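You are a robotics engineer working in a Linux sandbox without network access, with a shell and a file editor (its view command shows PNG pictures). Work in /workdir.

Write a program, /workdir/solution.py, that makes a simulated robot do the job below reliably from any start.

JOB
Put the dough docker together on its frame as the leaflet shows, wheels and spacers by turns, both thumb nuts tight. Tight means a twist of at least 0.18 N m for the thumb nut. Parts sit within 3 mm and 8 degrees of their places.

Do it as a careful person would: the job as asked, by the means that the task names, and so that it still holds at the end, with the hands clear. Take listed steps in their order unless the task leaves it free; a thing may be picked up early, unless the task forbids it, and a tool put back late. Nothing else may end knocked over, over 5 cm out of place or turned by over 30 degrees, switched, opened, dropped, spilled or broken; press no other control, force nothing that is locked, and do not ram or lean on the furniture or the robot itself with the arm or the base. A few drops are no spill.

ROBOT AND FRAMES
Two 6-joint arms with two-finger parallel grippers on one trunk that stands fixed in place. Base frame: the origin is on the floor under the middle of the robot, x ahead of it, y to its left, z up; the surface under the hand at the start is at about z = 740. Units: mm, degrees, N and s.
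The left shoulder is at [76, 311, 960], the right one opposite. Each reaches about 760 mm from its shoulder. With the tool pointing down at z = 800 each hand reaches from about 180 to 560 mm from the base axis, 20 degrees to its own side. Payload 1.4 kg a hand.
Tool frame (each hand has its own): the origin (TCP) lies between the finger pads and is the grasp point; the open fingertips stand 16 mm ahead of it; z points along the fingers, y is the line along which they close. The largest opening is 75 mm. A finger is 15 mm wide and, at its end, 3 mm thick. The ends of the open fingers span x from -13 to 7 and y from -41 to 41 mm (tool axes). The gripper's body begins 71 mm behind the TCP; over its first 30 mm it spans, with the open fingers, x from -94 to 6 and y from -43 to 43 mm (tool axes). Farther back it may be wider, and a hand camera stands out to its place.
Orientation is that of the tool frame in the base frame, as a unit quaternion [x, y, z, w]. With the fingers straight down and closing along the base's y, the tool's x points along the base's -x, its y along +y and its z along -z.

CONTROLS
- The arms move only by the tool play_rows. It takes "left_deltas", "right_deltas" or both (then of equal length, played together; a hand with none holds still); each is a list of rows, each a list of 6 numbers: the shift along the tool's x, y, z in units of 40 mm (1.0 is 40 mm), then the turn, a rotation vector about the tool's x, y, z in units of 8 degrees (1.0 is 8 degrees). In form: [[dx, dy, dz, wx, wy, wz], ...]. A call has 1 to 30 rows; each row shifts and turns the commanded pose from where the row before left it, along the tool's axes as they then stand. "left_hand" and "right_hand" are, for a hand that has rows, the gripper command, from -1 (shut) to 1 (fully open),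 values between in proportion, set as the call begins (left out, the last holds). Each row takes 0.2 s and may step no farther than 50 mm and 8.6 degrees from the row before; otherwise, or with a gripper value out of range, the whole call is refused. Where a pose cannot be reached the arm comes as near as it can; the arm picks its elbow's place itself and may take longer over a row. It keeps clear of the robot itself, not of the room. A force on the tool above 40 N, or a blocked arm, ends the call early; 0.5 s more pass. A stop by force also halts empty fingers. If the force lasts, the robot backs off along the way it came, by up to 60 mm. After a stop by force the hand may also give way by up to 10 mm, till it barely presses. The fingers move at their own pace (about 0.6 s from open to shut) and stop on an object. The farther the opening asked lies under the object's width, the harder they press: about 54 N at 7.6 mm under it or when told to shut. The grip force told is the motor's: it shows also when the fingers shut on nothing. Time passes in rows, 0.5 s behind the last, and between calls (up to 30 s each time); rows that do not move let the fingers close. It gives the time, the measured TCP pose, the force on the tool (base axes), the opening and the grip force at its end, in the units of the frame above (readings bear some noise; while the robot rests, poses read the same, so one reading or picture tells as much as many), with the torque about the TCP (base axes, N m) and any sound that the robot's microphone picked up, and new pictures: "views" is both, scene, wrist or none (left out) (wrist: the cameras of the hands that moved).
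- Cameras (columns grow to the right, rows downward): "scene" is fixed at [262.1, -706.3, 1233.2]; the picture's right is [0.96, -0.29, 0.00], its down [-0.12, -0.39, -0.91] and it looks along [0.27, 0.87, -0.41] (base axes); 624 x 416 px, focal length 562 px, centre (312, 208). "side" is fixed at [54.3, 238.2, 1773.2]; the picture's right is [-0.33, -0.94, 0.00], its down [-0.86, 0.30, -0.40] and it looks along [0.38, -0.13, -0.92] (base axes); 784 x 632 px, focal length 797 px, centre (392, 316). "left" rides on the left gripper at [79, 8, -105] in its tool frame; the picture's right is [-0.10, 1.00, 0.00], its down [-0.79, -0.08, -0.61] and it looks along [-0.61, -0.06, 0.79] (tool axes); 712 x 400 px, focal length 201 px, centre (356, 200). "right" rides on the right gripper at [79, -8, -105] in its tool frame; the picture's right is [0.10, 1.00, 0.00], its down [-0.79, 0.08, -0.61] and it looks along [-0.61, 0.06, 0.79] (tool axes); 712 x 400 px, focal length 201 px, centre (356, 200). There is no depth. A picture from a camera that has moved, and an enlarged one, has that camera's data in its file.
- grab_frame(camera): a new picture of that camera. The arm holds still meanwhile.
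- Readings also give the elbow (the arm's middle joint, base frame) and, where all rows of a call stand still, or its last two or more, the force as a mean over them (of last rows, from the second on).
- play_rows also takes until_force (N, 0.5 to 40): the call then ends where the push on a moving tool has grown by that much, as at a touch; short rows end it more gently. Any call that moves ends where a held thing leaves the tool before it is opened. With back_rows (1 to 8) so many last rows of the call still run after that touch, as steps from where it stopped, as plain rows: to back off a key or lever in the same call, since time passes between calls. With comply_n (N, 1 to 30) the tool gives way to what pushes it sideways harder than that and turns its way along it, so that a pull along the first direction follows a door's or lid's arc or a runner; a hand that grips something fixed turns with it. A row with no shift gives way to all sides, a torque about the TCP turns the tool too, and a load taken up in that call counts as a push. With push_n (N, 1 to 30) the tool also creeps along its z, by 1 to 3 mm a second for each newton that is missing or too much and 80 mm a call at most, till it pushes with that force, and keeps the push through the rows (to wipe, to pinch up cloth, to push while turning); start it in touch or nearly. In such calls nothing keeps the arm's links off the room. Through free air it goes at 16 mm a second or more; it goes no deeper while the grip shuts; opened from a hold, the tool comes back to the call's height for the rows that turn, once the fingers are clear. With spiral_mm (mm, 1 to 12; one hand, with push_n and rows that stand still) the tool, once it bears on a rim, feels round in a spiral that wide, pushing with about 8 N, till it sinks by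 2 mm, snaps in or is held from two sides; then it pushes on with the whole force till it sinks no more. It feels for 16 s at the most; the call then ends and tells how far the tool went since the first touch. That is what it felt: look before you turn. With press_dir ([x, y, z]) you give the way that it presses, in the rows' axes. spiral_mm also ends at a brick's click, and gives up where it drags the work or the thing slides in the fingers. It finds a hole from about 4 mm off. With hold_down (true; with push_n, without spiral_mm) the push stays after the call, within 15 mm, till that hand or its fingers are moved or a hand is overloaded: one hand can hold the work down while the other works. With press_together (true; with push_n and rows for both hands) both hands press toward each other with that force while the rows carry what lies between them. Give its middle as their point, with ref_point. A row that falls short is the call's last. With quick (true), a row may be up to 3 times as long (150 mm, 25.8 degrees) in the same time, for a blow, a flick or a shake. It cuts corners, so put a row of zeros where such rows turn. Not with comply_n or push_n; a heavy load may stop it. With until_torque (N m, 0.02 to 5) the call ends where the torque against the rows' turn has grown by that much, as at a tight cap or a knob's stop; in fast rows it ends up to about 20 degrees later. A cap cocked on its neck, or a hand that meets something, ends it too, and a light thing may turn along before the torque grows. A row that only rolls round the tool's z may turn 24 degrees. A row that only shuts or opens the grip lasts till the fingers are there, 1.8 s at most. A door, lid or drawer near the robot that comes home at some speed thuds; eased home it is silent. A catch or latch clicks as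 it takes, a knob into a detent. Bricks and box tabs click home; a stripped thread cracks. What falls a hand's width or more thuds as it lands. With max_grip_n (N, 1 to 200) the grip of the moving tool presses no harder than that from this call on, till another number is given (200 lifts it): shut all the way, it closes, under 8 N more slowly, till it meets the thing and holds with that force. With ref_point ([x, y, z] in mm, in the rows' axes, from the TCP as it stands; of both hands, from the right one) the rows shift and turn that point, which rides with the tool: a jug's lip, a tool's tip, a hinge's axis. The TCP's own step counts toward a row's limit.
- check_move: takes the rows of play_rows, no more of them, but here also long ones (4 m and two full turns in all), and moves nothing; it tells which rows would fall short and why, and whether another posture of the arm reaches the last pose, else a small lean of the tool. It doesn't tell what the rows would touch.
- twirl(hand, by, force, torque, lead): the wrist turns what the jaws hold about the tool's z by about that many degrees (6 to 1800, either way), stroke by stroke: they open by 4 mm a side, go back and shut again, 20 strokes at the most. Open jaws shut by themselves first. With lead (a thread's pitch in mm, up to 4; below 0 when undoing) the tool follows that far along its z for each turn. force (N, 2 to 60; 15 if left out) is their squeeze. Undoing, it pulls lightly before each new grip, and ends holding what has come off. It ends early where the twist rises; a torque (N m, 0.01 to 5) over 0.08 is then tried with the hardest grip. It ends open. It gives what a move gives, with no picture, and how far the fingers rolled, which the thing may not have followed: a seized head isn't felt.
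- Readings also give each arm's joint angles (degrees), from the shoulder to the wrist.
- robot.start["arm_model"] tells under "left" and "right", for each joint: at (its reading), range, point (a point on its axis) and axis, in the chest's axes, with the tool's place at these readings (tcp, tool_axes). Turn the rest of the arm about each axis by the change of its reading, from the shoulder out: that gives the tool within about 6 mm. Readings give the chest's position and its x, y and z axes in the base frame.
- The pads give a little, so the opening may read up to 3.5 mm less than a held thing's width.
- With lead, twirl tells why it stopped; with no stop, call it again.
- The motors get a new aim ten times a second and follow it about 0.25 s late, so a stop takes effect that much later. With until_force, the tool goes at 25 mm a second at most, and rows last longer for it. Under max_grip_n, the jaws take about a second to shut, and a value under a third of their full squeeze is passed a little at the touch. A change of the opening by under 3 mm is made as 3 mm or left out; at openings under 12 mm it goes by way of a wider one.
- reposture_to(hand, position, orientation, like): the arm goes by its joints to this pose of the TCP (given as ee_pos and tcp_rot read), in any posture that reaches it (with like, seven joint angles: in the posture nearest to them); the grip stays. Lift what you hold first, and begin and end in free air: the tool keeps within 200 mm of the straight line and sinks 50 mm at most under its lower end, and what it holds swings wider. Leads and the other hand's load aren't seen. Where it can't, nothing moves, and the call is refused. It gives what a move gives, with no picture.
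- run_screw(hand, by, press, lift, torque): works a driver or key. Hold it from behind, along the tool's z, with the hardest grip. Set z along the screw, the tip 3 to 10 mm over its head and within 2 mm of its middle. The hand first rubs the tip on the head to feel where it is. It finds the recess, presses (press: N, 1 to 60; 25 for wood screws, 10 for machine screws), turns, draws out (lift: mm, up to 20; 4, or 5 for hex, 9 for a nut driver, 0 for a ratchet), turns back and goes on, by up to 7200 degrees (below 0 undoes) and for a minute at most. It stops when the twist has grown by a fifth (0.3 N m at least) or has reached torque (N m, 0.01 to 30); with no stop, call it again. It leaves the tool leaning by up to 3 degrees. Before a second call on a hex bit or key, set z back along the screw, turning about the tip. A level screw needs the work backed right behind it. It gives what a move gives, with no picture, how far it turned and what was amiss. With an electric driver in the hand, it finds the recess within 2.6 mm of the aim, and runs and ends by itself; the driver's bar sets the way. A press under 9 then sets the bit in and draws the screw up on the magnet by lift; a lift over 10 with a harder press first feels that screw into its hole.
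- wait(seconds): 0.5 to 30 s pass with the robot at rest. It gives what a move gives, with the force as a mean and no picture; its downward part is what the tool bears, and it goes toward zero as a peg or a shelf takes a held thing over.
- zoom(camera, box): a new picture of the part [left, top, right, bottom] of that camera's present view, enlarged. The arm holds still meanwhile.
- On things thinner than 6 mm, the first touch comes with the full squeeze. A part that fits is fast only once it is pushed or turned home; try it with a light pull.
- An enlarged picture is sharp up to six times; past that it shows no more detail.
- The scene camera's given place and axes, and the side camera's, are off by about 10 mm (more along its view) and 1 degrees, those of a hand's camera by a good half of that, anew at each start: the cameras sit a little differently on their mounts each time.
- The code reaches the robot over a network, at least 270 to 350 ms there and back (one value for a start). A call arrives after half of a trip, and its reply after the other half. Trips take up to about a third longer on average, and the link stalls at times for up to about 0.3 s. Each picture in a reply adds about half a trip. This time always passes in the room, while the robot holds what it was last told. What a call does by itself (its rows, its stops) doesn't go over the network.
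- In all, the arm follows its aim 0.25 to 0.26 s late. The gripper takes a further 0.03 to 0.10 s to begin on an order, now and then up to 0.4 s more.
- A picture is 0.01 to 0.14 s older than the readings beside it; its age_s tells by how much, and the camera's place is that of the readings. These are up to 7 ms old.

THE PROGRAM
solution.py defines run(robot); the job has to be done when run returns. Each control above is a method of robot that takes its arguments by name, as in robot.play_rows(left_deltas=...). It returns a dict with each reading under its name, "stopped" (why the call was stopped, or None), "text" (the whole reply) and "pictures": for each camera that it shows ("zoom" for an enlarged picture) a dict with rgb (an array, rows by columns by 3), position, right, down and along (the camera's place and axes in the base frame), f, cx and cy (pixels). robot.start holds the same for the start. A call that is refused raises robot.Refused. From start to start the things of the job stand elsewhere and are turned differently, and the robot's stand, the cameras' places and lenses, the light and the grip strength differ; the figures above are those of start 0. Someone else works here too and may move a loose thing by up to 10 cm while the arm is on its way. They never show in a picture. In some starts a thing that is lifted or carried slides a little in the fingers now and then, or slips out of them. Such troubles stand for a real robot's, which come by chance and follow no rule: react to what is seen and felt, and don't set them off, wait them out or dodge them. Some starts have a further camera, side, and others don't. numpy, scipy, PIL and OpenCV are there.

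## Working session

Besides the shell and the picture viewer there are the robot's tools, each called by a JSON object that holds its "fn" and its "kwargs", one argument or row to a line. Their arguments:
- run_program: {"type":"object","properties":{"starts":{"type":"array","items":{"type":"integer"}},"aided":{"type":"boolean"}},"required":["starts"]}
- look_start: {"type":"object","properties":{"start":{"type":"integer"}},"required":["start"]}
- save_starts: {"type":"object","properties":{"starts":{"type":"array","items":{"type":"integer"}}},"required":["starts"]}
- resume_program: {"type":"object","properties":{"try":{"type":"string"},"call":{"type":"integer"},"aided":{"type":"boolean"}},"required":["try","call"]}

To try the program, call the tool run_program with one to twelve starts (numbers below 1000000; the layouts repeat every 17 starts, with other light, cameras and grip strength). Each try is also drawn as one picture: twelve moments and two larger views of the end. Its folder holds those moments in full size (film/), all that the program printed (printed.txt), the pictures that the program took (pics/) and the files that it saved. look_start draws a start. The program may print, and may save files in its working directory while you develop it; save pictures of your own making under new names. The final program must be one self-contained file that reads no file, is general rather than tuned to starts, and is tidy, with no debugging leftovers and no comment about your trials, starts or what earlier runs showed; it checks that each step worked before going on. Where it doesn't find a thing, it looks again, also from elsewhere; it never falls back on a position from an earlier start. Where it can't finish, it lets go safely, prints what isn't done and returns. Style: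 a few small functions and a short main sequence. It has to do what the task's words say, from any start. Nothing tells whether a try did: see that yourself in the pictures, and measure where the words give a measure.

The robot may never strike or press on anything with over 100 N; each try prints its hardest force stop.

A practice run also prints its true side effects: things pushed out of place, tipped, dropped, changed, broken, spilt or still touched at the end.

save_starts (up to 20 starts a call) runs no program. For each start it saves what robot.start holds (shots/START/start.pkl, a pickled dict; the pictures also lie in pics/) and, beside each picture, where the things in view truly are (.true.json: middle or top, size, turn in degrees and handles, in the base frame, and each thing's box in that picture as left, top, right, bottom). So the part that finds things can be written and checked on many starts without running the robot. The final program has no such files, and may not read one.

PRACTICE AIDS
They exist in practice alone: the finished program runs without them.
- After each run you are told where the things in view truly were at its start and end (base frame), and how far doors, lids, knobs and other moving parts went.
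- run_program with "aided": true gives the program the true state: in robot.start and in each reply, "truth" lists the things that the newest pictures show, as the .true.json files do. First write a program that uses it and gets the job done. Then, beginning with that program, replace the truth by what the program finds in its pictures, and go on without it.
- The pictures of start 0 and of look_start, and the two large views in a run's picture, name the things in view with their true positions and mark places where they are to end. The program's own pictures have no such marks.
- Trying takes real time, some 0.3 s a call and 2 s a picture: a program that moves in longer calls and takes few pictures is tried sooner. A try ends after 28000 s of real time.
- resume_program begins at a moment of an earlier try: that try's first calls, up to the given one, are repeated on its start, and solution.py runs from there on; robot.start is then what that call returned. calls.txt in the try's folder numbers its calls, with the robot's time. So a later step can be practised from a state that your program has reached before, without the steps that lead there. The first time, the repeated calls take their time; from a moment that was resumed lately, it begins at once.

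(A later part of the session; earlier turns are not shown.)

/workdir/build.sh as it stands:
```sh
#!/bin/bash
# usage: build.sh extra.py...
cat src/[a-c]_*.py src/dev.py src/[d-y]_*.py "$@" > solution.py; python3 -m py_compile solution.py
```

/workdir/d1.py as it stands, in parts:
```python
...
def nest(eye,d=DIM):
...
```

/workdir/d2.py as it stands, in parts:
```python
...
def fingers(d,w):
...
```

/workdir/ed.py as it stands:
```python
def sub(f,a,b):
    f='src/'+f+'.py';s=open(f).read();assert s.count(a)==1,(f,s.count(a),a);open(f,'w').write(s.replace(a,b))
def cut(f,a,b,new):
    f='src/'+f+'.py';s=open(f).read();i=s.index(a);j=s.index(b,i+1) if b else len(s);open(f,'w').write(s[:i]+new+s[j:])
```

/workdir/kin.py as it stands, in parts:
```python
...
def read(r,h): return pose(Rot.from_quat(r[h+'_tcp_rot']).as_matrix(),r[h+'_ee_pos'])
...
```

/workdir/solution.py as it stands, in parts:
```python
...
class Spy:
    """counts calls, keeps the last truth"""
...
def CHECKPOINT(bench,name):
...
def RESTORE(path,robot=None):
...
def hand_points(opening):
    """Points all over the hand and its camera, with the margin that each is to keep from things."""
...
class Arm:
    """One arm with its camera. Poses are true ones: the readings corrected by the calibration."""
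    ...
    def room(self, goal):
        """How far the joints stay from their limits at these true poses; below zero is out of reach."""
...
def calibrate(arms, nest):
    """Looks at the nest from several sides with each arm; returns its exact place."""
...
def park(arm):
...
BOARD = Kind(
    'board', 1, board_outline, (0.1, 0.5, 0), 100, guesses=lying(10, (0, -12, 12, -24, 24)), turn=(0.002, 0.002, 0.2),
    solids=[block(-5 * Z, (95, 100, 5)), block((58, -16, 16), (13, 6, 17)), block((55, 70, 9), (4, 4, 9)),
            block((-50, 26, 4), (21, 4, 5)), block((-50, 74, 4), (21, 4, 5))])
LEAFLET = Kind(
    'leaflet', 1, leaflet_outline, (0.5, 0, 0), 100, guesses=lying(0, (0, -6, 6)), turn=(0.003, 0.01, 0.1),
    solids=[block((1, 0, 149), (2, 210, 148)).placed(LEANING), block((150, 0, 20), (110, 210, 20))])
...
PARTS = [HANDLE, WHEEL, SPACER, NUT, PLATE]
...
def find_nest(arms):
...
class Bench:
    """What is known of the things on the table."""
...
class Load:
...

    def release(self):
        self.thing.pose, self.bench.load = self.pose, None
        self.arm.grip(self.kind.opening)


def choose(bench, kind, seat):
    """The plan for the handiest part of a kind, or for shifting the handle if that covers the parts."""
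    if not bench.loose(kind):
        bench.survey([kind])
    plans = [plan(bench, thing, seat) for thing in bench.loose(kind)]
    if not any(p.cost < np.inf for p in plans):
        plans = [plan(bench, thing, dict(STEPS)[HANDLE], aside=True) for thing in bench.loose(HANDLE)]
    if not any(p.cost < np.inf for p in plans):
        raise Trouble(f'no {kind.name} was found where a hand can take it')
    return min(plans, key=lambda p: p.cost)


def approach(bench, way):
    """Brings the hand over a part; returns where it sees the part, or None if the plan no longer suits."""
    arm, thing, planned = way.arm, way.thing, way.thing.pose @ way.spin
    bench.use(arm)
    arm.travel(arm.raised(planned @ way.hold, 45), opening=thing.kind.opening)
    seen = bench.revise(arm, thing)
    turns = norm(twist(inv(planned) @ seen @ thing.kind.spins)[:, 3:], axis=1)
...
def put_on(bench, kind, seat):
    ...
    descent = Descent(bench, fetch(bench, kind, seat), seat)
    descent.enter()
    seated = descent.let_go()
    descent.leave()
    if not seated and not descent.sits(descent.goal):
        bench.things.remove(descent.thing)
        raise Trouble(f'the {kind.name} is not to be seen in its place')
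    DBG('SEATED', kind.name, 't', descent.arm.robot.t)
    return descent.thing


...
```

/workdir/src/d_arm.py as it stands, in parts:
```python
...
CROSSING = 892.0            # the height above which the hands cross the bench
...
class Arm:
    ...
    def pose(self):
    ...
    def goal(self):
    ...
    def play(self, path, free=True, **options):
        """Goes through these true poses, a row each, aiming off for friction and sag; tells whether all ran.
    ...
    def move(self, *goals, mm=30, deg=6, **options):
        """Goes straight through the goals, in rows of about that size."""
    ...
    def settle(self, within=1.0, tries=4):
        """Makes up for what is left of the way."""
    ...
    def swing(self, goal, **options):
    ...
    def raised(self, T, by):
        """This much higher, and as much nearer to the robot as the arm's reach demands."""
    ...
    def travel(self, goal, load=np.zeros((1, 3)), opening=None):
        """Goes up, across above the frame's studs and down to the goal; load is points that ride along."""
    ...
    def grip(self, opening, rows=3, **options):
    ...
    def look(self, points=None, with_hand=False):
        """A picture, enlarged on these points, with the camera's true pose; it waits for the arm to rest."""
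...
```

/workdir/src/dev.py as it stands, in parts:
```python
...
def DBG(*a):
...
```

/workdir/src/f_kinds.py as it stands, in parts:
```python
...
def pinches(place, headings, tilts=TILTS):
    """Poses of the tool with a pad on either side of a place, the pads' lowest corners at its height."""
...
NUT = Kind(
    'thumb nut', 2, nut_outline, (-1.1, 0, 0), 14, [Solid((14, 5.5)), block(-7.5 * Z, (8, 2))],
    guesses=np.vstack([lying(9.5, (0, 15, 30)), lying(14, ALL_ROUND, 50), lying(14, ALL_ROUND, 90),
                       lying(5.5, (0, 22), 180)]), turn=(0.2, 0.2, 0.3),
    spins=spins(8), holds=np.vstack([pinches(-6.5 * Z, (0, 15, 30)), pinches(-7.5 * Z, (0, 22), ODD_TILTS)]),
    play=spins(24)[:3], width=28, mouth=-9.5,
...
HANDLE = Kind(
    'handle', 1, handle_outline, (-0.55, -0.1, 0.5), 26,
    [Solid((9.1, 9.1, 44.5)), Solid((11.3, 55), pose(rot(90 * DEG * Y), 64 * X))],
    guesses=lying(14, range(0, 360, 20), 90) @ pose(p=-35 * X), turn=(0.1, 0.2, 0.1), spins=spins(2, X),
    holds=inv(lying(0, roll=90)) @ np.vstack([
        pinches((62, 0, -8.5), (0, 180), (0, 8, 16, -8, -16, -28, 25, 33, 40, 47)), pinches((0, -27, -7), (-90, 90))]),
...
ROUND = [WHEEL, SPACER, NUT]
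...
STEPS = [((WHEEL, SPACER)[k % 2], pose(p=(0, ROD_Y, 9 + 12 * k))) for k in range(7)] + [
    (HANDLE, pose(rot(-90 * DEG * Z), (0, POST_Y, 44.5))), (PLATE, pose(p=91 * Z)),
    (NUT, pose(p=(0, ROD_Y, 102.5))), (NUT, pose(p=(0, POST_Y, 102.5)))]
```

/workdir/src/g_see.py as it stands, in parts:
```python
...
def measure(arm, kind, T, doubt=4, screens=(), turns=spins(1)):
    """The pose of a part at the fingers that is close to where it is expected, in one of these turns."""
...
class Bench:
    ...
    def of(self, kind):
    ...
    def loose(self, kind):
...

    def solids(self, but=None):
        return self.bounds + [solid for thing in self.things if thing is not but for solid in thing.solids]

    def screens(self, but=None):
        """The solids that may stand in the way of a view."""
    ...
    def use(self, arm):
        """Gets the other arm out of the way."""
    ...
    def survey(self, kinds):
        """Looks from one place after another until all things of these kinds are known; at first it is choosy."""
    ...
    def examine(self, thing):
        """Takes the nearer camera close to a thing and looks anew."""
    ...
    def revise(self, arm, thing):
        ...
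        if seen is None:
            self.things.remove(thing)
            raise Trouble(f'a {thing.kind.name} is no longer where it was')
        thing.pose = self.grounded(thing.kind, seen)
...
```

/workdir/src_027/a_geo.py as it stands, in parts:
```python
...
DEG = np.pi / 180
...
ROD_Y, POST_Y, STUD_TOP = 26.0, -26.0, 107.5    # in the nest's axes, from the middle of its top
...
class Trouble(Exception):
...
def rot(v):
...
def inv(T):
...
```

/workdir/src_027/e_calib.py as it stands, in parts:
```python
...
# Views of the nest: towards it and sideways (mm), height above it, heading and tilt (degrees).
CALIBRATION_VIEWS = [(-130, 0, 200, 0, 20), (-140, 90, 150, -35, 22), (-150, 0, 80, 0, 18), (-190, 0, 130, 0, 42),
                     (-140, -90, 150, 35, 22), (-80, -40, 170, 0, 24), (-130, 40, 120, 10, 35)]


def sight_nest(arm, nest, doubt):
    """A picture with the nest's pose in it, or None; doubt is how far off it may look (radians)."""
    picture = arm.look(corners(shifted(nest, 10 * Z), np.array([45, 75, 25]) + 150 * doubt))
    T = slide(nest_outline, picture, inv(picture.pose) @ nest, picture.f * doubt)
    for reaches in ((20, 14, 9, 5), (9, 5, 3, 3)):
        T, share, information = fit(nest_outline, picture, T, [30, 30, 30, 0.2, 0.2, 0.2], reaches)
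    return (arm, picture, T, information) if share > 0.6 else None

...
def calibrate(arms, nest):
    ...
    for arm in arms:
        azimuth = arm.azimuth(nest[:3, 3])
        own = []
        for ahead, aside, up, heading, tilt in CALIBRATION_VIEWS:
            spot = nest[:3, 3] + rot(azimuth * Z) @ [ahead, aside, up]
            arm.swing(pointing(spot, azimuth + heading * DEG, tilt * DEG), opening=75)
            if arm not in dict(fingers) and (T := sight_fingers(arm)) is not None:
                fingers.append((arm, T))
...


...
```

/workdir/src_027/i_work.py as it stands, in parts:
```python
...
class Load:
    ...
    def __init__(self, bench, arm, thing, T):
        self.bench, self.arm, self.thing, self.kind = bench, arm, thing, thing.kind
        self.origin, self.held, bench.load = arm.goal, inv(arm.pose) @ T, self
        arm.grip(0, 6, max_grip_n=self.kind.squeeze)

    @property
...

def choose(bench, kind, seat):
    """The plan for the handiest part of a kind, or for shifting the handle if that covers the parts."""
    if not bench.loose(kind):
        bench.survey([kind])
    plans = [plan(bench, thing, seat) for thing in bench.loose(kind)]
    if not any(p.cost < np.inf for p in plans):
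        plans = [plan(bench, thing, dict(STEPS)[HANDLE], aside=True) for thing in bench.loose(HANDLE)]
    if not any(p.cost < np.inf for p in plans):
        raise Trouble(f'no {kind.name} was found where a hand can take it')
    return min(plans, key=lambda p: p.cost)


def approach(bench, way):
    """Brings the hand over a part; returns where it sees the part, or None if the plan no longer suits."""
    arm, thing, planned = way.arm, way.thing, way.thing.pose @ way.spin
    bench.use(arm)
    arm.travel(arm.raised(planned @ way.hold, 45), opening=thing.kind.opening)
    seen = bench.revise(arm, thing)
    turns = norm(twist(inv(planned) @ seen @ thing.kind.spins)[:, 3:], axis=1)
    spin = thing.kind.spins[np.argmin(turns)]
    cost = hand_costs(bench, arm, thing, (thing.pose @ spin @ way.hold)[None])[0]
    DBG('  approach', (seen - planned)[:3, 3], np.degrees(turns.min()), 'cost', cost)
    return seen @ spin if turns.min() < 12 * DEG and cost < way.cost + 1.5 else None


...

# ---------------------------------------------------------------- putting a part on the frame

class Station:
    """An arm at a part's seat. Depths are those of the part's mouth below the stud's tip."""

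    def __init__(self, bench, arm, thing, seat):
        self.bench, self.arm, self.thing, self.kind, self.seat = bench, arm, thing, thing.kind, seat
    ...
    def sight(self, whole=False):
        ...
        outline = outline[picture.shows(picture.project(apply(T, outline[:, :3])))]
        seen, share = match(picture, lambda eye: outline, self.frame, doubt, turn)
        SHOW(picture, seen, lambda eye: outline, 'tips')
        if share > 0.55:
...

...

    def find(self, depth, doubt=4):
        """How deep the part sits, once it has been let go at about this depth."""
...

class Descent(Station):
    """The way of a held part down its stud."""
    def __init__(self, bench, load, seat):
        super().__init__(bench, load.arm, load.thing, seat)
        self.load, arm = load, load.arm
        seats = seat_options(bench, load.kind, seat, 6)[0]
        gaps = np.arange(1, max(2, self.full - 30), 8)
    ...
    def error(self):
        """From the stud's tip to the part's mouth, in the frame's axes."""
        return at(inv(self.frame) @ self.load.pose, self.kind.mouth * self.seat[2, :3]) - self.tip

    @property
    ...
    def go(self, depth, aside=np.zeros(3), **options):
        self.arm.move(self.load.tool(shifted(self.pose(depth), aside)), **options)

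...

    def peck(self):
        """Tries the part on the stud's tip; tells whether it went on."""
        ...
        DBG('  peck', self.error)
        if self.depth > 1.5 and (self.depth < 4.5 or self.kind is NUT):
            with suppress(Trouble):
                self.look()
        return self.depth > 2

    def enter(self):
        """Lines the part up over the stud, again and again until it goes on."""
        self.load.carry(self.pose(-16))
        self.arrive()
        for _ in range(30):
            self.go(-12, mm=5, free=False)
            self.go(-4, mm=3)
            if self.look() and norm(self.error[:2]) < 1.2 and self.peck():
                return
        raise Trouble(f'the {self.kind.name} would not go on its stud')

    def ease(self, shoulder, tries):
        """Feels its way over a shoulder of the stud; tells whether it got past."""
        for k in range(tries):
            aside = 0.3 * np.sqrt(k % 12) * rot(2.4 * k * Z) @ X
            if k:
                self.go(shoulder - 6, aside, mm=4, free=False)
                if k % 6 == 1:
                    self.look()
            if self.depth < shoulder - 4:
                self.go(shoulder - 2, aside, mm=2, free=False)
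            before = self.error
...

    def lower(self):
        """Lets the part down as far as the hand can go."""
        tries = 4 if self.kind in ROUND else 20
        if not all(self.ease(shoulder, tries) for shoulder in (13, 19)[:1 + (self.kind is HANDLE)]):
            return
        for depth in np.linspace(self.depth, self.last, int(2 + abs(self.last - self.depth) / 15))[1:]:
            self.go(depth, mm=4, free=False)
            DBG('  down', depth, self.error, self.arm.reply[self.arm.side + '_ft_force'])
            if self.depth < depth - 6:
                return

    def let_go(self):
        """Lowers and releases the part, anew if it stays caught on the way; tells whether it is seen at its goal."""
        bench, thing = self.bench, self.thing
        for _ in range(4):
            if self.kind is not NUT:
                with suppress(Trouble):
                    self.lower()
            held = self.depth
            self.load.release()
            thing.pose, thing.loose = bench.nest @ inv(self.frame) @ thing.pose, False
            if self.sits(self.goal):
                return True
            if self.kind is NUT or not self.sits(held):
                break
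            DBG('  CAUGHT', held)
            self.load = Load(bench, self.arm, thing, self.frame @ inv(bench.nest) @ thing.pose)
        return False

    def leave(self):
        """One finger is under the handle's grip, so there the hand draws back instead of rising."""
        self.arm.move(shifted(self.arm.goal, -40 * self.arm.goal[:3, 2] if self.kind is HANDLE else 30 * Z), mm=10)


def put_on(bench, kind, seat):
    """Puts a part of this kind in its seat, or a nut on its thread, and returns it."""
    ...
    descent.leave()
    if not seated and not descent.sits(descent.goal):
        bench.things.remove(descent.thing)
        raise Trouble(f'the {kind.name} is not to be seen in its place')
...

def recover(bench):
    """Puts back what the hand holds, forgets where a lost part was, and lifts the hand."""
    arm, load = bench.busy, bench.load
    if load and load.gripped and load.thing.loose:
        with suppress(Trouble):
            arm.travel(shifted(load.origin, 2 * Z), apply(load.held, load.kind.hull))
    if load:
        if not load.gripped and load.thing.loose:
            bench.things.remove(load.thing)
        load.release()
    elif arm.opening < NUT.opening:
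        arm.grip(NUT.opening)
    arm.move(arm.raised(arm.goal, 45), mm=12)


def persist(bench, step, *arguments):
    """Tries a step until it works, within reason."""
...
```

```bash
cd /workdir; for s in 4 2 3 12; do echo == $s; awk '/^plan ha/{p=1} /^plan si/{p=0} p' runs/027_start$s/log.txt | grep -E "peck|lower|down|found|TROUBLE|SEATED|CAUGHT|descent" | cut -c1-130 | tail -22; done
```

```text
== 4
TROUBLE the handle is not where it should be
TROUBLE the handle is not where it should be
  descent cost 0.87 gap 1.00 heading -103.53
  peck [-0.08  0.17 -4.31]
  lower 13 0 [  0.09  -0.42 -11.49] [  0.54   0.46 -17.3 ] [-0.4, 1.1, -0.1]
  lower 19 0 [  0.54   0.46 -17.3 ] [  0.39   0.25 -23.11] [-1.5, 1.4, -0.6]
  down 37.01 [  0.32   0.19 -37.43] [-1.8, 1.1, -0.1]
  down 50.91 [  0.14   0.47 -50.84] [-1.4, 1.4, 0.2]
  down 64.81 [ -0.3    0.63 -63.95] [-1.2, 2.8, 0.3]
  down 78.70 [  0.78   0.35 -66.63] [-3.1, 3.4, 2.8]
TROUBLE the handle is not to be seen in its place
TROUBLE no handle was found where a hand can take it
TROUBLE no handle was found where a hand can take it
TROUBLE no handle was found where a hand can take it
TROUBLE no handle was found where a hand can take it
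== 2
  descent cost 1.11 gap 1.00 heading -114.65
  peck [-1.13 -0.54 -6.85]
  lower 13 0 [ 0.73  0.65 -8.58] [  0.33   1.13 -20.12] [-1.5, 1.3, -0.2]
  lower 19 0 [  0.33   1.13 -20.12] [ -1.11  -0.94 -21.9 ] [-2.4, 3.8, 1.9]
  down 36.00 [ -1.38   0.03 -35.43] [-0.1, 1.0, 0.9]
  down 50.10 [ -0.15   0.06 -49.25] [-0.8, 1.3, -0.4]
  down 64.20 [ -1.25   0.02 -63.84] [-1.0, 1.1, 0.1]
  down 78.30 [ -0.27   1.34 -76.65] [0.4, -0.7, -1.8]
  down 92.40 [ -1.84   0.31 -91.83] [-0.6, 1.7, 1.4]
  down 106.50 [  -0.62    1.09 -105.31] [-1.6, 1.2, 1.6]
  found [-1.18  0.8   0.41] 0.67
SEATED handle t 619.60
== 3
  descent cost 0.84 gap 1.00 heading -105.16
  peck [-1.26 -1.83 -4.96]
  lower 13 0 [ 0.45  0.28 -9.3 ] [  0.58  -0.08 -18.83] [-1.4, 2.5, 0.7]
  lower 19 0 [  0.58  -0.08 -18.83] [  1.2    0.06 -24.14] [-0.8, 1.4, -0.3]
  down 37.86 [  0.57  -0.37 -38.44] [-3.5, 4.6, 3.3]
  down 51.59 [ -0.5    0.04 -50.98] [-0.8, 1.5, 0.3]
  down 65.32 [ -0.35  -0.93 -63.82] [-0.6, -0.6, 1.4]
  down 79.05 [ -0.1    0.05 -78.72] [-1.4, 1.7, 0.4]
  down 92.77 [ -0.13  -0.65 -93.32] [-0.9, 1.4, 1.6]
  down 106.50 [  -0.01   -0.22 -106.65] [-1.0, 1.1, 0.7]
  found [ 0.48 -0.    0.51] 0.81
SEATED handle t 586.70
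== 12
  descent cost 0.73 gap 1.00 heading -82.88
  peck [ 0.12 -0.79 -7.56]
  lower 13 0 [ 0.62 -0.82 -8.83] [  0.48   0.39 -20.13] [-0.8, 1.5, -0.2]
  lower 19 0 [  0.48   0.39 -20.13] [  0.51  -0.13 -21.62] [-0.9, -0.3, -0.2]
  down 35.76 [ -0.58  -0.36 -35.21] [-1.8, 2.5, 1.5]
  down 49.91 [ -0.22  -0.48 -51.44] [-1.1, 0.0, 0.3]
  down 64.06 [  0.61   0.56 -63.67] [-0.8, 0.8, 1.7]
  down 78.21 [ -0.96  -0.94 -77.63] [0.2, 0.0, 0.2]
  down 92.35 [ -0.68  -1.67 -92.68] [-0.2, 2.4, 1.6]
  down 106.50 [   0.19   -1.68 -105.7 ] [-1.7, 2.3, 0.7]
  found [ 1.46 -0.25  0.25] 0.84
SEATED handle t 585.60
```

```bash
cd /workdir; cp -r src src_pre028; cat > /tmp/e1.py <<'EOF'
from ed import *
# ---- Load
sub('i_work','''        self.bench, self.arm, self.thing, self.kind = bench, arm, thing, thing.kind
        self.origin, self.held, bench.load = arm.goal, inv(arm.pose) @ T, self
        arm.grip(0, 6, max_grip_n=self.kind.squeeze)
''','''        self.bench, self.arm, self.thing, self.kind, self.origin = bench, arm, thing, thing.kind, arm.goal
        self.shut(T)

    def shut(self, T):
        self.held, self.bench.load, self.thing.loose = inv(self.arm.pose) @ T, self, True
        self.arm.grip(0, 6, max_grip_n=self.kind.squeeze)
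''')
cut('i_work','def choose(','def approach(','''def choose(bench, kind, seat):
    """The plan for the handiest part of a kind, or for shifting the handle if that may be in the way."""
    def best(kind, seat, aside=False):
        plans = [plan(bench, thing, seat, aside) for thing in bench.loose(kind)]
        return min([way for way in plans if way.cost < np.inf], key=lambda way: way.cost, default=None)

    if not bench.loose(kind):
        bench.survey([kind])
    if way := best(kind, seat):
        return way
    for thing in bench.loose(kind):
        with suppress(Trouble):
            bench.examine(thing)
    if way := best(kind, seat):
        return way
    if kind is not HANDLE and bench.crowded(kind) and (way := best(HANDLE, dict(STEPS)[HANDLE], aside=True)):
        return way
    bench.forget(*bench.loose(kind))
    raise Trouble(f'no {kind.name} was found where a hand can take it')


''')
sub('i_work',"self.frame, doubt, turn)\n        SHOW","self.frame, doubt, turn, strict=True)\n        SHOW")
cut('i_work','    def find(self','class Descent','''    def find(self, depth, doubt=4, within=3):
        """How deep the part sits, once it has been let go at about this depth."""
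        self.sight()
        turn = rot(bearing(self.thing.pose[:3, 0]) * Z) if self.kind in ROUND else (self.bench.nest @ self.seat)[:3, :3]
        guess = self.frame @ inv(self.bench.nest) @ pose(turn)
        guess[:3, 3] = self.pose(depth)[:3, 3]
        seen = measure(self.arm, self.kind, guess, doubt, self.bench.screens(self.thing), self.kind.play)
        seen = inv(self.frame) @ seen
        aside, found = (seen - self.seat)[:3, 3] * [1, 1, 0], self.full - (seen - self.seat)[2, 3]
        DBG('  found', aside, found, 'for', depth, np.degrees(np.arccos(abs(seen[2, 2]))))
        if norm(aside) > 6 or abs(found - depth) > within or abs(seen[2, 2]) < np.cos(7 * DEG):
            raise Trouble(f'the {self.kind.name} does not sit on its stud')
        self.thing.pose, self.frame = self.bench.nest @ shifted(seen, -aside), self.frame @ pose(p=aside)
        return found

    def sits(self, depth, within=3):
        with suppress(Trouble):
            return self.find(depth, 6, within) > 0
        return False

    def confirm(self, depth):
        """Looks for the part at this depth from where the hand is, then from either side."""
        if self.sits(depth):
            return True
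        for view in SIDE_VIEWS:
            self.arm.travel(facing(self.arm, self.bench.nest, view), opening=75)
            if self.sight(whole=True) and self.sits(depth, 5):
                return True
        return False


''')
sub('i_work','''        self.load, arm = load, load.arm
''','''        self.load, self.bias, arm = load, np.zeros(3), load.arm
''')
sub('i_work','''        return at(inv(self.frame) @ self.load.pose, self.kind.mouth * self.seat[2, :3]) - self.tip
''','''        return at(inv(self.frame) @ shifted(self.load.pose, -self.bias), self.kind.mouth * self.seat[2, :3]) - self.tip
''')
sub('i_work',"shifted(self.pose(depth), aside)), **options)","shifted(self.pose(depth), self.bias + aside)), **options)")
cut('i_work','    def enter(self','    def ease(','''    def enter(self):
        """Lines the part up over the stud until it goes on; as the camera judges distance worst, the aim varies."""
        self.load.carry(self.pose(-16))
        self.arrive()
        away, misses = unit((self.load.pose - self.arm.camera)[:3, 3] * [1, 1, 0]), 0
        for _ in range(30):
            self.go(-12, mm=5, free=False)
            self.go(-4, mm=3)
            if self.look() and norm(self.error[:2]) < 1.2:
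                if self.peck():
                    return
                misses += 1
                self.bias = away * AIMS[misses % len(AIMS)]
        raise Trouble(f'the {self.kind.name} would not go on its stud')

''')
cut('i_work','    def lower(self','    def leave(','''    def lower(self):
        """Lets the part down as far as the hand can go; a handle that binds is left to slide between open fingers."""
        for shoulder in (13, 19)[:1 + (self.kind is HANDLE)]:
            if self.depth < shoulder + 1.5 and not self.ease(shoulder, 4 if self.kind in ROUND else 20):
                if self.kind is HANDLE:
                    raise Trouble('the handle stays caught on its stud')
                return
        for depth in np.linspace(self.depth, self.last, int(2 + abs(self.last - self.depth) / 15))[1:]:
            self.go(depth, mm=4, free=False)
            DBG('  down', depth, self.error, self.arm.reply[self.arm.side + '_ft_force'])
            if self.depth < depth - 6:
                self.go(self.depth, mm=4, free=False)
                if self.kind is not HANDLE or not self.load.gripped:
                    return
                self.arm.grip(self.kind.opening)
                self.go(depth, mm=4, free=False)

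    def let_go(self):
        """Lowers and releases the part, anew if it stays caught on the way; tells whether it is seen at its goal."""
        bench, thing = self.bench, self.thing
        for _ in range(4):
            if self.kind is not NUT:
                self.lower()
            held = self.depth
            self.load.release()
            thing.pose, thing.loose = bench.nest @ inv(self.frame) @ thing.pose, False
            if self.sits(self.goal):
                return True
            if self.kind is NUT or not self.sits(held, 6) or self.sits(self.goal):
                return False
            DBG('  CAUGHT', held)
            self.load.shut(self.frame @ inv(bench.nest) @ thing.pose)
        raise Trouble(f'the {self.kind.name} stays caught on its stud')

''')
sub('i_work','''            if k:
                self.go(shoulder - 6, aside, mm=4, free=False)
                if k % 6 == 1:
                    self.look()
''','''            if k:
                self.go(shoulder - 6, aside, mm=4, free=False)
                if k % 6 == 1:
                    self.look()
''')
sub('i_work','''        if self.depth > 1.5 and (self.depth < 4.5 or self.kind is NUT):
            with suppress(Trouble):
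                self.look()
''','''        if self.depth > 1.5 and (self.depth < 4.5 or self.kind is NUT):
            self.glance()
''')
sub('i_work','''    def peck(self):''','''    def glance(self):
        """On the stud a part may be too much hidden to be measured."""
        with suppress(Trouble):
            self.look()

    def peck(self):''')
sub('i_work','''                if k % 6 == 1:
                    self.look()''','''                if k % 6 == 1:
                    self.glance()''')
sub('i_work','''    if not seated and not descent.sits(descent.goal):
        bench.things.remove(descent.thing)''','''    if not seated and not descent.confirm(descent.goal):
        bench.forget(descent.thing)''')
cut('i_work','def recover(','def persist(','''def recover(bench):
    """Puts back what the hand holds, forgets where a lost part was, and lifts the hand."""
    arm, load = bench.busy, bench.load
    if load and load.gripped:
        with suppress(Trouble):
            arm.travel(shifted(load.origin, 2 * Z), apply(load.held, load.kind.hull))
    if load:
        if not load.gripped:
            bench.forget(load.thing)
        load.release()
    elif arm.opening < NUT.opening:
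        arm.grip(NUT.opening)
    arm.move(arm.raised(arm.goal, min(45, CROSSING + 30 - arm.goal[2, 3])), mm=12)


''')
sub('i_work','''# ---------------------------------------------------------------- putting a part on the frame

''','''# ---------------------------------------------------------------- putting a part on the frame

AIMS = (0, 0, 1.2, -1.2, 0, 2.4, -2.4, 0.6, -0.6, 1.8, -1.8, 3.4, -3.4)     # beyond the stud, try by try


''')
# ---- bench
sub('g_see','''    def solids(self, but=None):''','''    def forget(self, *things):
        self.things = [thing for thing in self.things if thing not in things]

    def crowded(self, kind):
        """Whether the loose handle may cover a thing of this kind or keep the hand from it."""
        near = [norm(thing.place - handle.hull, axis=1).min() < 90
                for thing in self.loose(kind) for handle in self.loose(HANDLE)]
        return any(near) or len(self.of(kind)) < kind.count

    def solids(self, but=None):''')
sub('g_see',"            self.things.remove(thing)\n","            self.forget(thing)\n")
# ---- calib views
sub('e_calib','''CALIBRATION_VIEWS = [(-130, 0, 200, 0, 20), (-140, 90, 150, -35, 22), (-150, 0, 80, 0, 18), (-190, 0, 130, 0, 42),
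                     (-140, -90, 150, 35, 22), (-80, -40, 170, 0, 24), (-130, 40, 120, 10, 35)]
''','''CALIBRATION_VIEWS = [(-130, 0, 200, 0, 20), (-140, 90, 150, -35, 22), (-150, 0, 80, 0, 18), (-190, 0, 130, 0, 42),
                     (-140, -90, 150, 35, 22), (-80, -40, 170, 0, 24), (-130, 40, 120, 10, 35)]
SIDE_VIEWS = [(-80, 50, 150, -25, 35), (-80, -50, 150, 25, 35)]


def facing(arm, nest, view):
    """The tool's pose for such a view."""
    *offset, heading, tilt = view
    azimuth = arm.azimuth(nest[:3, 3])
    return pointing(nest[:3, 3] + rot(azimuth * Z) @ offset, azimuth + heading * DEG, tilt * DEG)
''')
sub('e_calib','''        azimuth = arm.azimuth(nest[:3, 3])
        own = []
        for ahead, aside, up, heading, tilt in CALIBRATION_VIEWS:
            spot = nest[:3, 3] + rot(azimuth * Z) @ [ahead, aside, up]
            arm.swing(pointing(spot, azimuth + heading * DEG, tilt * DEG), opening=75)
''','''        own = []
        for view in CALIBRATION_VIEWS:
            arm.swing(facing(arm, nest, view), opening=75)
''')
sub('f_kinds',"(NUT, pose(p=(0, ROD_Y, 102.5))), (NUT, pose(p=(0, POST_Y, 102.5)))]","(NUT, pose(p=(0, POST_Y, 102.5))), (NUT, pose(p=(0, ROD_Y, 102.5)))]")
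EOF
python3 /tmp/e1.py
cat > src/j_nut.py <<'EOF'
# ---------------------------------------------------------------- tightening a nut

STROKE_STEP = 7                         # degrees a row
STRAIN, FIRM, HARD = 0.1, 0.3, 0.55     # twists beyond the joints' friction, in N m


class Screwing(Station):
    """A nut is turned down in strokes: fast ones while it is well above the plate, then row by row."""

    def __init__(self, bench, thing, seat):
        sweeps = [self.sweep(bench, arm, thing, seat, tilt) for arm in bench.arms for tilt in (38, 43, 47, 52)]
        _, arm, self.tools = max(sweeps, key=lambda sweep: sweep[0])
        DBG('  sweep', arm.side, len(self.tools), [round(float(s[0]), 1) for s in sweeps])
        if len(self.tools) < 6:
            raise Trouble('there is no room to turn the thumb nut')
        super().__init__(bench, arm, thing, seat)
        self.torques, self.firm, self.wary = [0.1], 0, False
        self.depth = self.full - (thing.place - at(bench.nest, seat[:3, 3]))[2]

    @staticmethod
    def sweep(bench, arm, thing, seat, tilt):
        """The longest clockwise stroke round a seated nut: its merit, the arm, the tool's poses in the nest's axes."""
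        azimuth = (arm.azimuth(thing.place) - bearing(bench.nest[:3, 0])) / DEG
        tools = pinches(seat[:3, 3] - 4.5 * Z, azimuth + STROKE_STEP * np.arange(8, -9, -1), [tilt])
        slack = arm.slack(bench.nest @ tools)
        runs, count = ndimage.label((slack > 20) & (hand_costs(bench, arm, thing, bench.nest @ tools, 10) < 2.5))
        rows = max([runs < 0] + [runs == k + 1 for k in range(count)], key=sum)
        return rows.sum() + slack[rows].min(initial=100) / 100 - tilt / 20, arm, tools[rows]

    def path(self, lower=0):
        return self.frame @ shifted(self.tools, (self.full - self.depth - lower) * Z)

    def turn(self, rows, **options):
        """Turns the gripped nut, pressing the frame lightly into its nest; returns the twist beyond friction."""
        ran = self.arm.play(self.path(2)[rows], free=False, **options)
        DBG('   turned', rows[-1], self.arm.opening, self.arm.miss, self.arm.reply[self.arm.side + '_wrist_torque'], self.arm.reply[self.arm.side + '_ft_force'])
        if self.arm.opening < NUT.width - 6:
            raise Trouble('the fingers slipped off the thumb nut')
        torque = self.arm.reply[self.arm.side + '_wrist_torque'][2]
        twist = torque - min(np.median(self.torques), 0.25)
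        self.torques.append(torque)
        self.wary |= not ran or twist > STRAIN
        return twist

    def creep(self):
        """A stroke row by row, with a new grip before slipping fingers can roll off; tells whether it ended tight."""
        strained = 0
        for row in range(1, len(self.tools)):
            twist = self.turn([row])
            self.firm += twist > FIRM
            if twist > HARD or self.firm >= 8:
                return True
            strained += twist > STRAIN
            if strained == 2:
                strained = 0
                self.arm.grip(NUT.opening)
                self.arm.grip(0, 5)
        return False

    def stroke(self):
        """Grips the nut and turns it; unless it is tight then, opens and goes back."""
        arm = self.arm
        arm.settle(2.5, 2)
        arm.grip(0, 5, max_grip_n=50)
        fast, self.wary = not self.wary and self.depth < self.full - 3.5, False
        if fast:
            self.turn(range(len(self.tools)), until_torque=0.25)
        elif self.creep():
            return True
        row = np.argmin(norm(twist(inv(self.path()) @ arm.pose)[:, 3:], axis=1))
        advance = PITCH * STROKE_STEP * row / 360
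        self.depth, self.thing.pose = self.depth + advance, shifted(self.thing.pose, -advance * Z)
        arm.play([arm.goal] * 2 + list(self.path()[row::-1]), opening=NUT.opening + 2)
        return False


def tighten(bench, thing, seat):
    work = Screwing(bench, thing, seat)
    arm = work.arm
    bench.use(arm)
    arm.travel(work.path(-25)[0], opening=NUT.opening + 2)
    work.arrive()
    arm.move(work.path()[0], mm=5)
    for count in range(700 // len(work.tools)):
        if count % 4 == 0:
            arm.settle(1.5, 1)
            work.depth = max(work.find(work.depth, within=5), THREAD)
            arm.move(work.path()[0], mm=5)
            DBG('  stroke', count, 'depth', work.depth)
        if work.stroke():
            arm.grip(NUT.opening + 2)
            arm.move(arm.raised(arm.goal, 35), mm=10)
            DBG('TIGHT', count, work.depth, 'firm', work.firm, 't', arm.robot.t)
            return
    raise Trouble('the thumb nut would not go tight')


EOF
grep -n "things.remove" src/*.py
```

```text
(no output)
```

```bash
cd /workdir; cat > /tmp/e2.py <<'EOF'
from ed import *
sub('i_work','''                if self.kind is HANDLE:
                    raise Trouble('the handle stays caught on its stud')
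                return
''','''                return
''')
cut('i_work','    def let_go(self','    def leave(','''    def release(self):
        self.load.release()
        self.thing.pose, self.thing.loose = self.bench.nest @ inv(self.frame) @ self.thing.pose, False

    def let_go(self):
        """Lowers and releases the part, anew if it stays caught on the way; tells whether it is seen at its goal."""
        for _ in range(4):
            if self.kind is not NUT:
                with suppress(Trouble):
                    self.lower()
            held = self.depth
            if self.kind is HANDLE and self.load.gripped and held < SHOULDERS[-1]:
                break
            self.release()
            if self.sits(self.goal):
                return True
            if self.kind is NUT or not self.sits(held, 6):
                return False
            DBG('  CAUGHT', held)
            self.load.shut(self.frame @ inv(self.bench.nest) @ self.thing.pose)
        raise Trouble(f'the {self.kind.name} stays caught on its stud')

''')
sub('i_work',"for shoulder in (13, 19)[:1 + (self.kind is HANDLE)]:","for shoulder in SHOULDERS[:1 + (self.kind is HANDLE)]:")
sub('i_work',"AIMS = (0, 0,","SHOULDERS = (13, 19)        # depths at which a stud widens; the second is the post's alone\nAIMS = (0, 0,")
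cut('i_work','    descent.enter()\n','    if not seated and','''    try:
        descent.enter()
        seated = descent.let_go()
    except Trouble:
        if descent.load.gripped:
            raise
        seated = descent.release()      # it has slipped out, perhaps onto its stud
    descent.leave()
''')
sub('i_work',"        seated = descent.release()      # it has slipped out, perhaps onto its stud\n","        descent.release()\n        seated = False      # it has slipped out, though perhaps onto its stud\n")
sub('j_nut','''            arm.move(arm.raised(arm.goal, 35), mm=10)
            DBG('TIGHT', count, work.depth, 'firm', work.firm, 't', arm.robot.t)
            return
''','''            depth = work.find(work.full - 1, within=4)
            DBG('TIGHT', count, work.depth, depth, 'firm', work.firm, 't', arm.robot.t)
            return arm.move(arm.raised(arm.goal, 35), mm=10)
''')
EOF
python3 /tmp/e2.py
cat > src/z_run.py <<'EOF'
# ---------------------------------------------------------------- the job

def assemble(bench, steps):
    """Works through the steps, taking each off the list once it is done."""
    nuts = []
    while steps:
        kind, seat = steps[0]
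        thing = persist(bench, put_on, kind, seat)
        if kind is NUT:
            CHECKPOINT(bench, f'latched{len(STEPS) - len(steps)}')
            nuts.insert(0, (thing, seat))
            for nut in nuts:        # the second nut may ease the first
                persist(bench, tighten, *nut)
        CHECKPOINT(bench, f'step{len(STEPS) - len(steps)}')
        del steps[0]


def run(robot):
    robot = Spy(robot)
    arms, steps = [Arm(robot, side) for side in ('left', 'right')], list(STEPS)
    try:
        for arm in arms:
            park(arm)
        bench = Bench(arms, calibrate(arms, find_nest(arms)))
        bench.survey([LEAFLET, BOARD] + PARTS)
        CHECKPOINT(bench, 'survey')
        assemble(bench, steps)
    except (Trouble, robot.Refused) as trouble:
        print(f'Stopped, because {trouble}. Not done:', ', '.join(kind.name for kind, _ in steps))
    for arm in arms:
        with suppress(Trouble, robot.Refused):
            park(arm)
    DBG('END', robot.t, time.process_time())
EOF
./build.sh src/z_run.py && python3 -m pyflakes solution.py 2>/dev/null | head; cat t18.py
```

```text
from t10 import *
import sys
def describe_old(b,p):
    if not np.isfinite(p.cost):return '%s@%d,%d INF'%(p.thing.kind.name[:2],*p.thing.place[:2])
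    G=p.thing.pose@p.spin@p.hold;z=G[:3,2];x=-G[:3,0]
    return '%s@%d,%d %s c%.1f t%d h%d%s'%(p.thing.kind.name[:2],*p.thing.place[:2],p.arm.side[0],p.cost,np.degrees(np.arcsin(-G[2,0])),np.degrees(wrap(bearing(np.cross(G[:3,1],Z))-p.arm.azimuth(G[:3,3]))),'' if p.rest is None else ' ->%d,%d y%d T%d'%(*p.rest[:2,3],np.degrees(bearing(p.rest[:3,0])),np.degrees(np.arccos(p.rest[2,2]))))
if __name__=='__main__':
  for f in sorted(glob.glob(f'runs/{sys.argv[1]}/cp_survey.pkl')):
    b=RESTORE(f);out=[];t0=time.time()
    for kind,seat in STEPS:
        loose=[t for t in b.of(kind) if t.loose]
        if not loose:out.append('missing');continue
        for k in range(3):
            p=min((plan(b,t,seat) for t in loose),key=lambda p:p.cost);out.append(describe(b,p))
            if p.rest is None:break
            p.thing.pose=p.rest if not .7<p.rest[2,2]<.99 else pose(p=[*p.rest[:2,3],740-kind.mouth])
        p.thing.pose=b.nest@seat;p.thing.loose=False
    print(f.split('/')[1],' | '.join(out),'%.0fs'%(time.time()-t0),flush=True)
```

```bash
cd /workdir; cat > lint.py <<'EOF'
import ast,builtins,sys,re
src=open(sys.argv[1] if len(sys.argv)>1 else 'solution.py').read();tree=ast.parse(src)
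import symtable
top=symtable.symtable(src,'s','exec');G={s.get_name() for s in top.get_symbols() if s.is_assigned() or s.is_imported() or s.is_namespace()}|set(dir(builtins))
def walk(t):
    for s in t.get_symbols():
        if s.is_global() and s.is_referenced() and s.get_name() not in G:print('undefined',s.get_name(),'in',t.get_name())
    for c in t.get_children():walk(c)
walk(top)
defs=set();used=set()
for n in ast.walk(tree):
    if isinstance(n,(ast.FunctionDef,ast.ClassDef)):defs.add(n.name)
    if isinstance(n,ast.Attribute):(defs if isinstance(n.ctx,ast.Store) else used).add(n.attr)
    if isinstance(n,ast.AnnAssign):defs.add(n.target.id)
names={n.id for n in ast.walk(tree) if isinstance(n,ast.Name) and isinstance(n.ctx,ast.Load)}
import numpy as np,cv2,scipy.ndimage as nd
from scipy.spatial.transform import Rotation
known=set(dir(np))|set(dir(np.ndarray))|set(dir(cv2))|set(dir(nd))|set(dir(Rotation))|set(dir(list))|set(dir(dict))|set(dir(str))|set(dir(np.linalg))
print('unknown attrs',sorted(used-defs-known))
print('unused defs',sorted(d for d in defs if d not in used and d not in names and not d.startswith('__')))
print('unused globals',sorted(g for g in G-set(dir(builtins)) if g not in names))
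print('long lines',[i+1 for i,l in enumerate(src.split('\n')) if len(l)>120][:40])
EOF
python3 lint.py; python3 - <<'EOF'
import glob,time
exec(open('/workdir/solution.py').read())
b=RESTORE('/workdir/runs/027_start8/cp_latched9.pkl')
for a in b.arms:a.robot=None
nut=[t for t in b.of(NUT) if not t.loose][0]
for seat in (STEPS[9][1],STEPS[10][1]):
    t=time.time();w=Screwing(b,nut,seat);print(w.arm.side,len(w.tools),w.depth,time.time()-t)
print(b.crowded(NUT))
for v in SIDE_VIEWS:
    for a in b.arms:
        T=facing(a,b.nest,v);print(a.side,np.degrees(a.room(T)),a.slack(T),apply(T,hand_points(75)[0])[:,2].min())
EOF
tail -3 log.txt
```

```text
unknown attrs ['__dict__', '_getframe', 'co_name', 'f_back', 'f_code', 'fromarray', 'fun', 'play_rows', 'process_time', 'x']
unused defs ['PROBE', 'RESTORE', 'dump_state', 'fixed_zoom', 'run']
unused globals ['PROBE', 'RESTORE', 'dump_state', 'fixed_zoom', 'run', 'save']
long lines [493, 495, 512, 513, 535, 540, 549, 551, 964, 1490, 1738]
right 17 4.857258588813124 0.3640275001525879
right 17 4.857258588813124 0.39844465255737305
False
left 44.047840636267125 83.09568127253425 896.4272056101319
right 60.60567505262915 149.24501622539748 896.4272056101319
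left 44.03871662919494 83.07743325838987 896.4272056101319
right 60.59289666493229 149.16068653507028 896.4272056101319
  sweep right 17 [7.4, 11.1, 12.9, 12.7, 15.9, 15.8, 15.7, 15.4]
  sweep right 17 [14.3, 14.2, 14.9, 14.7, 15.6, 15.4, 15.3, 15.1]
```

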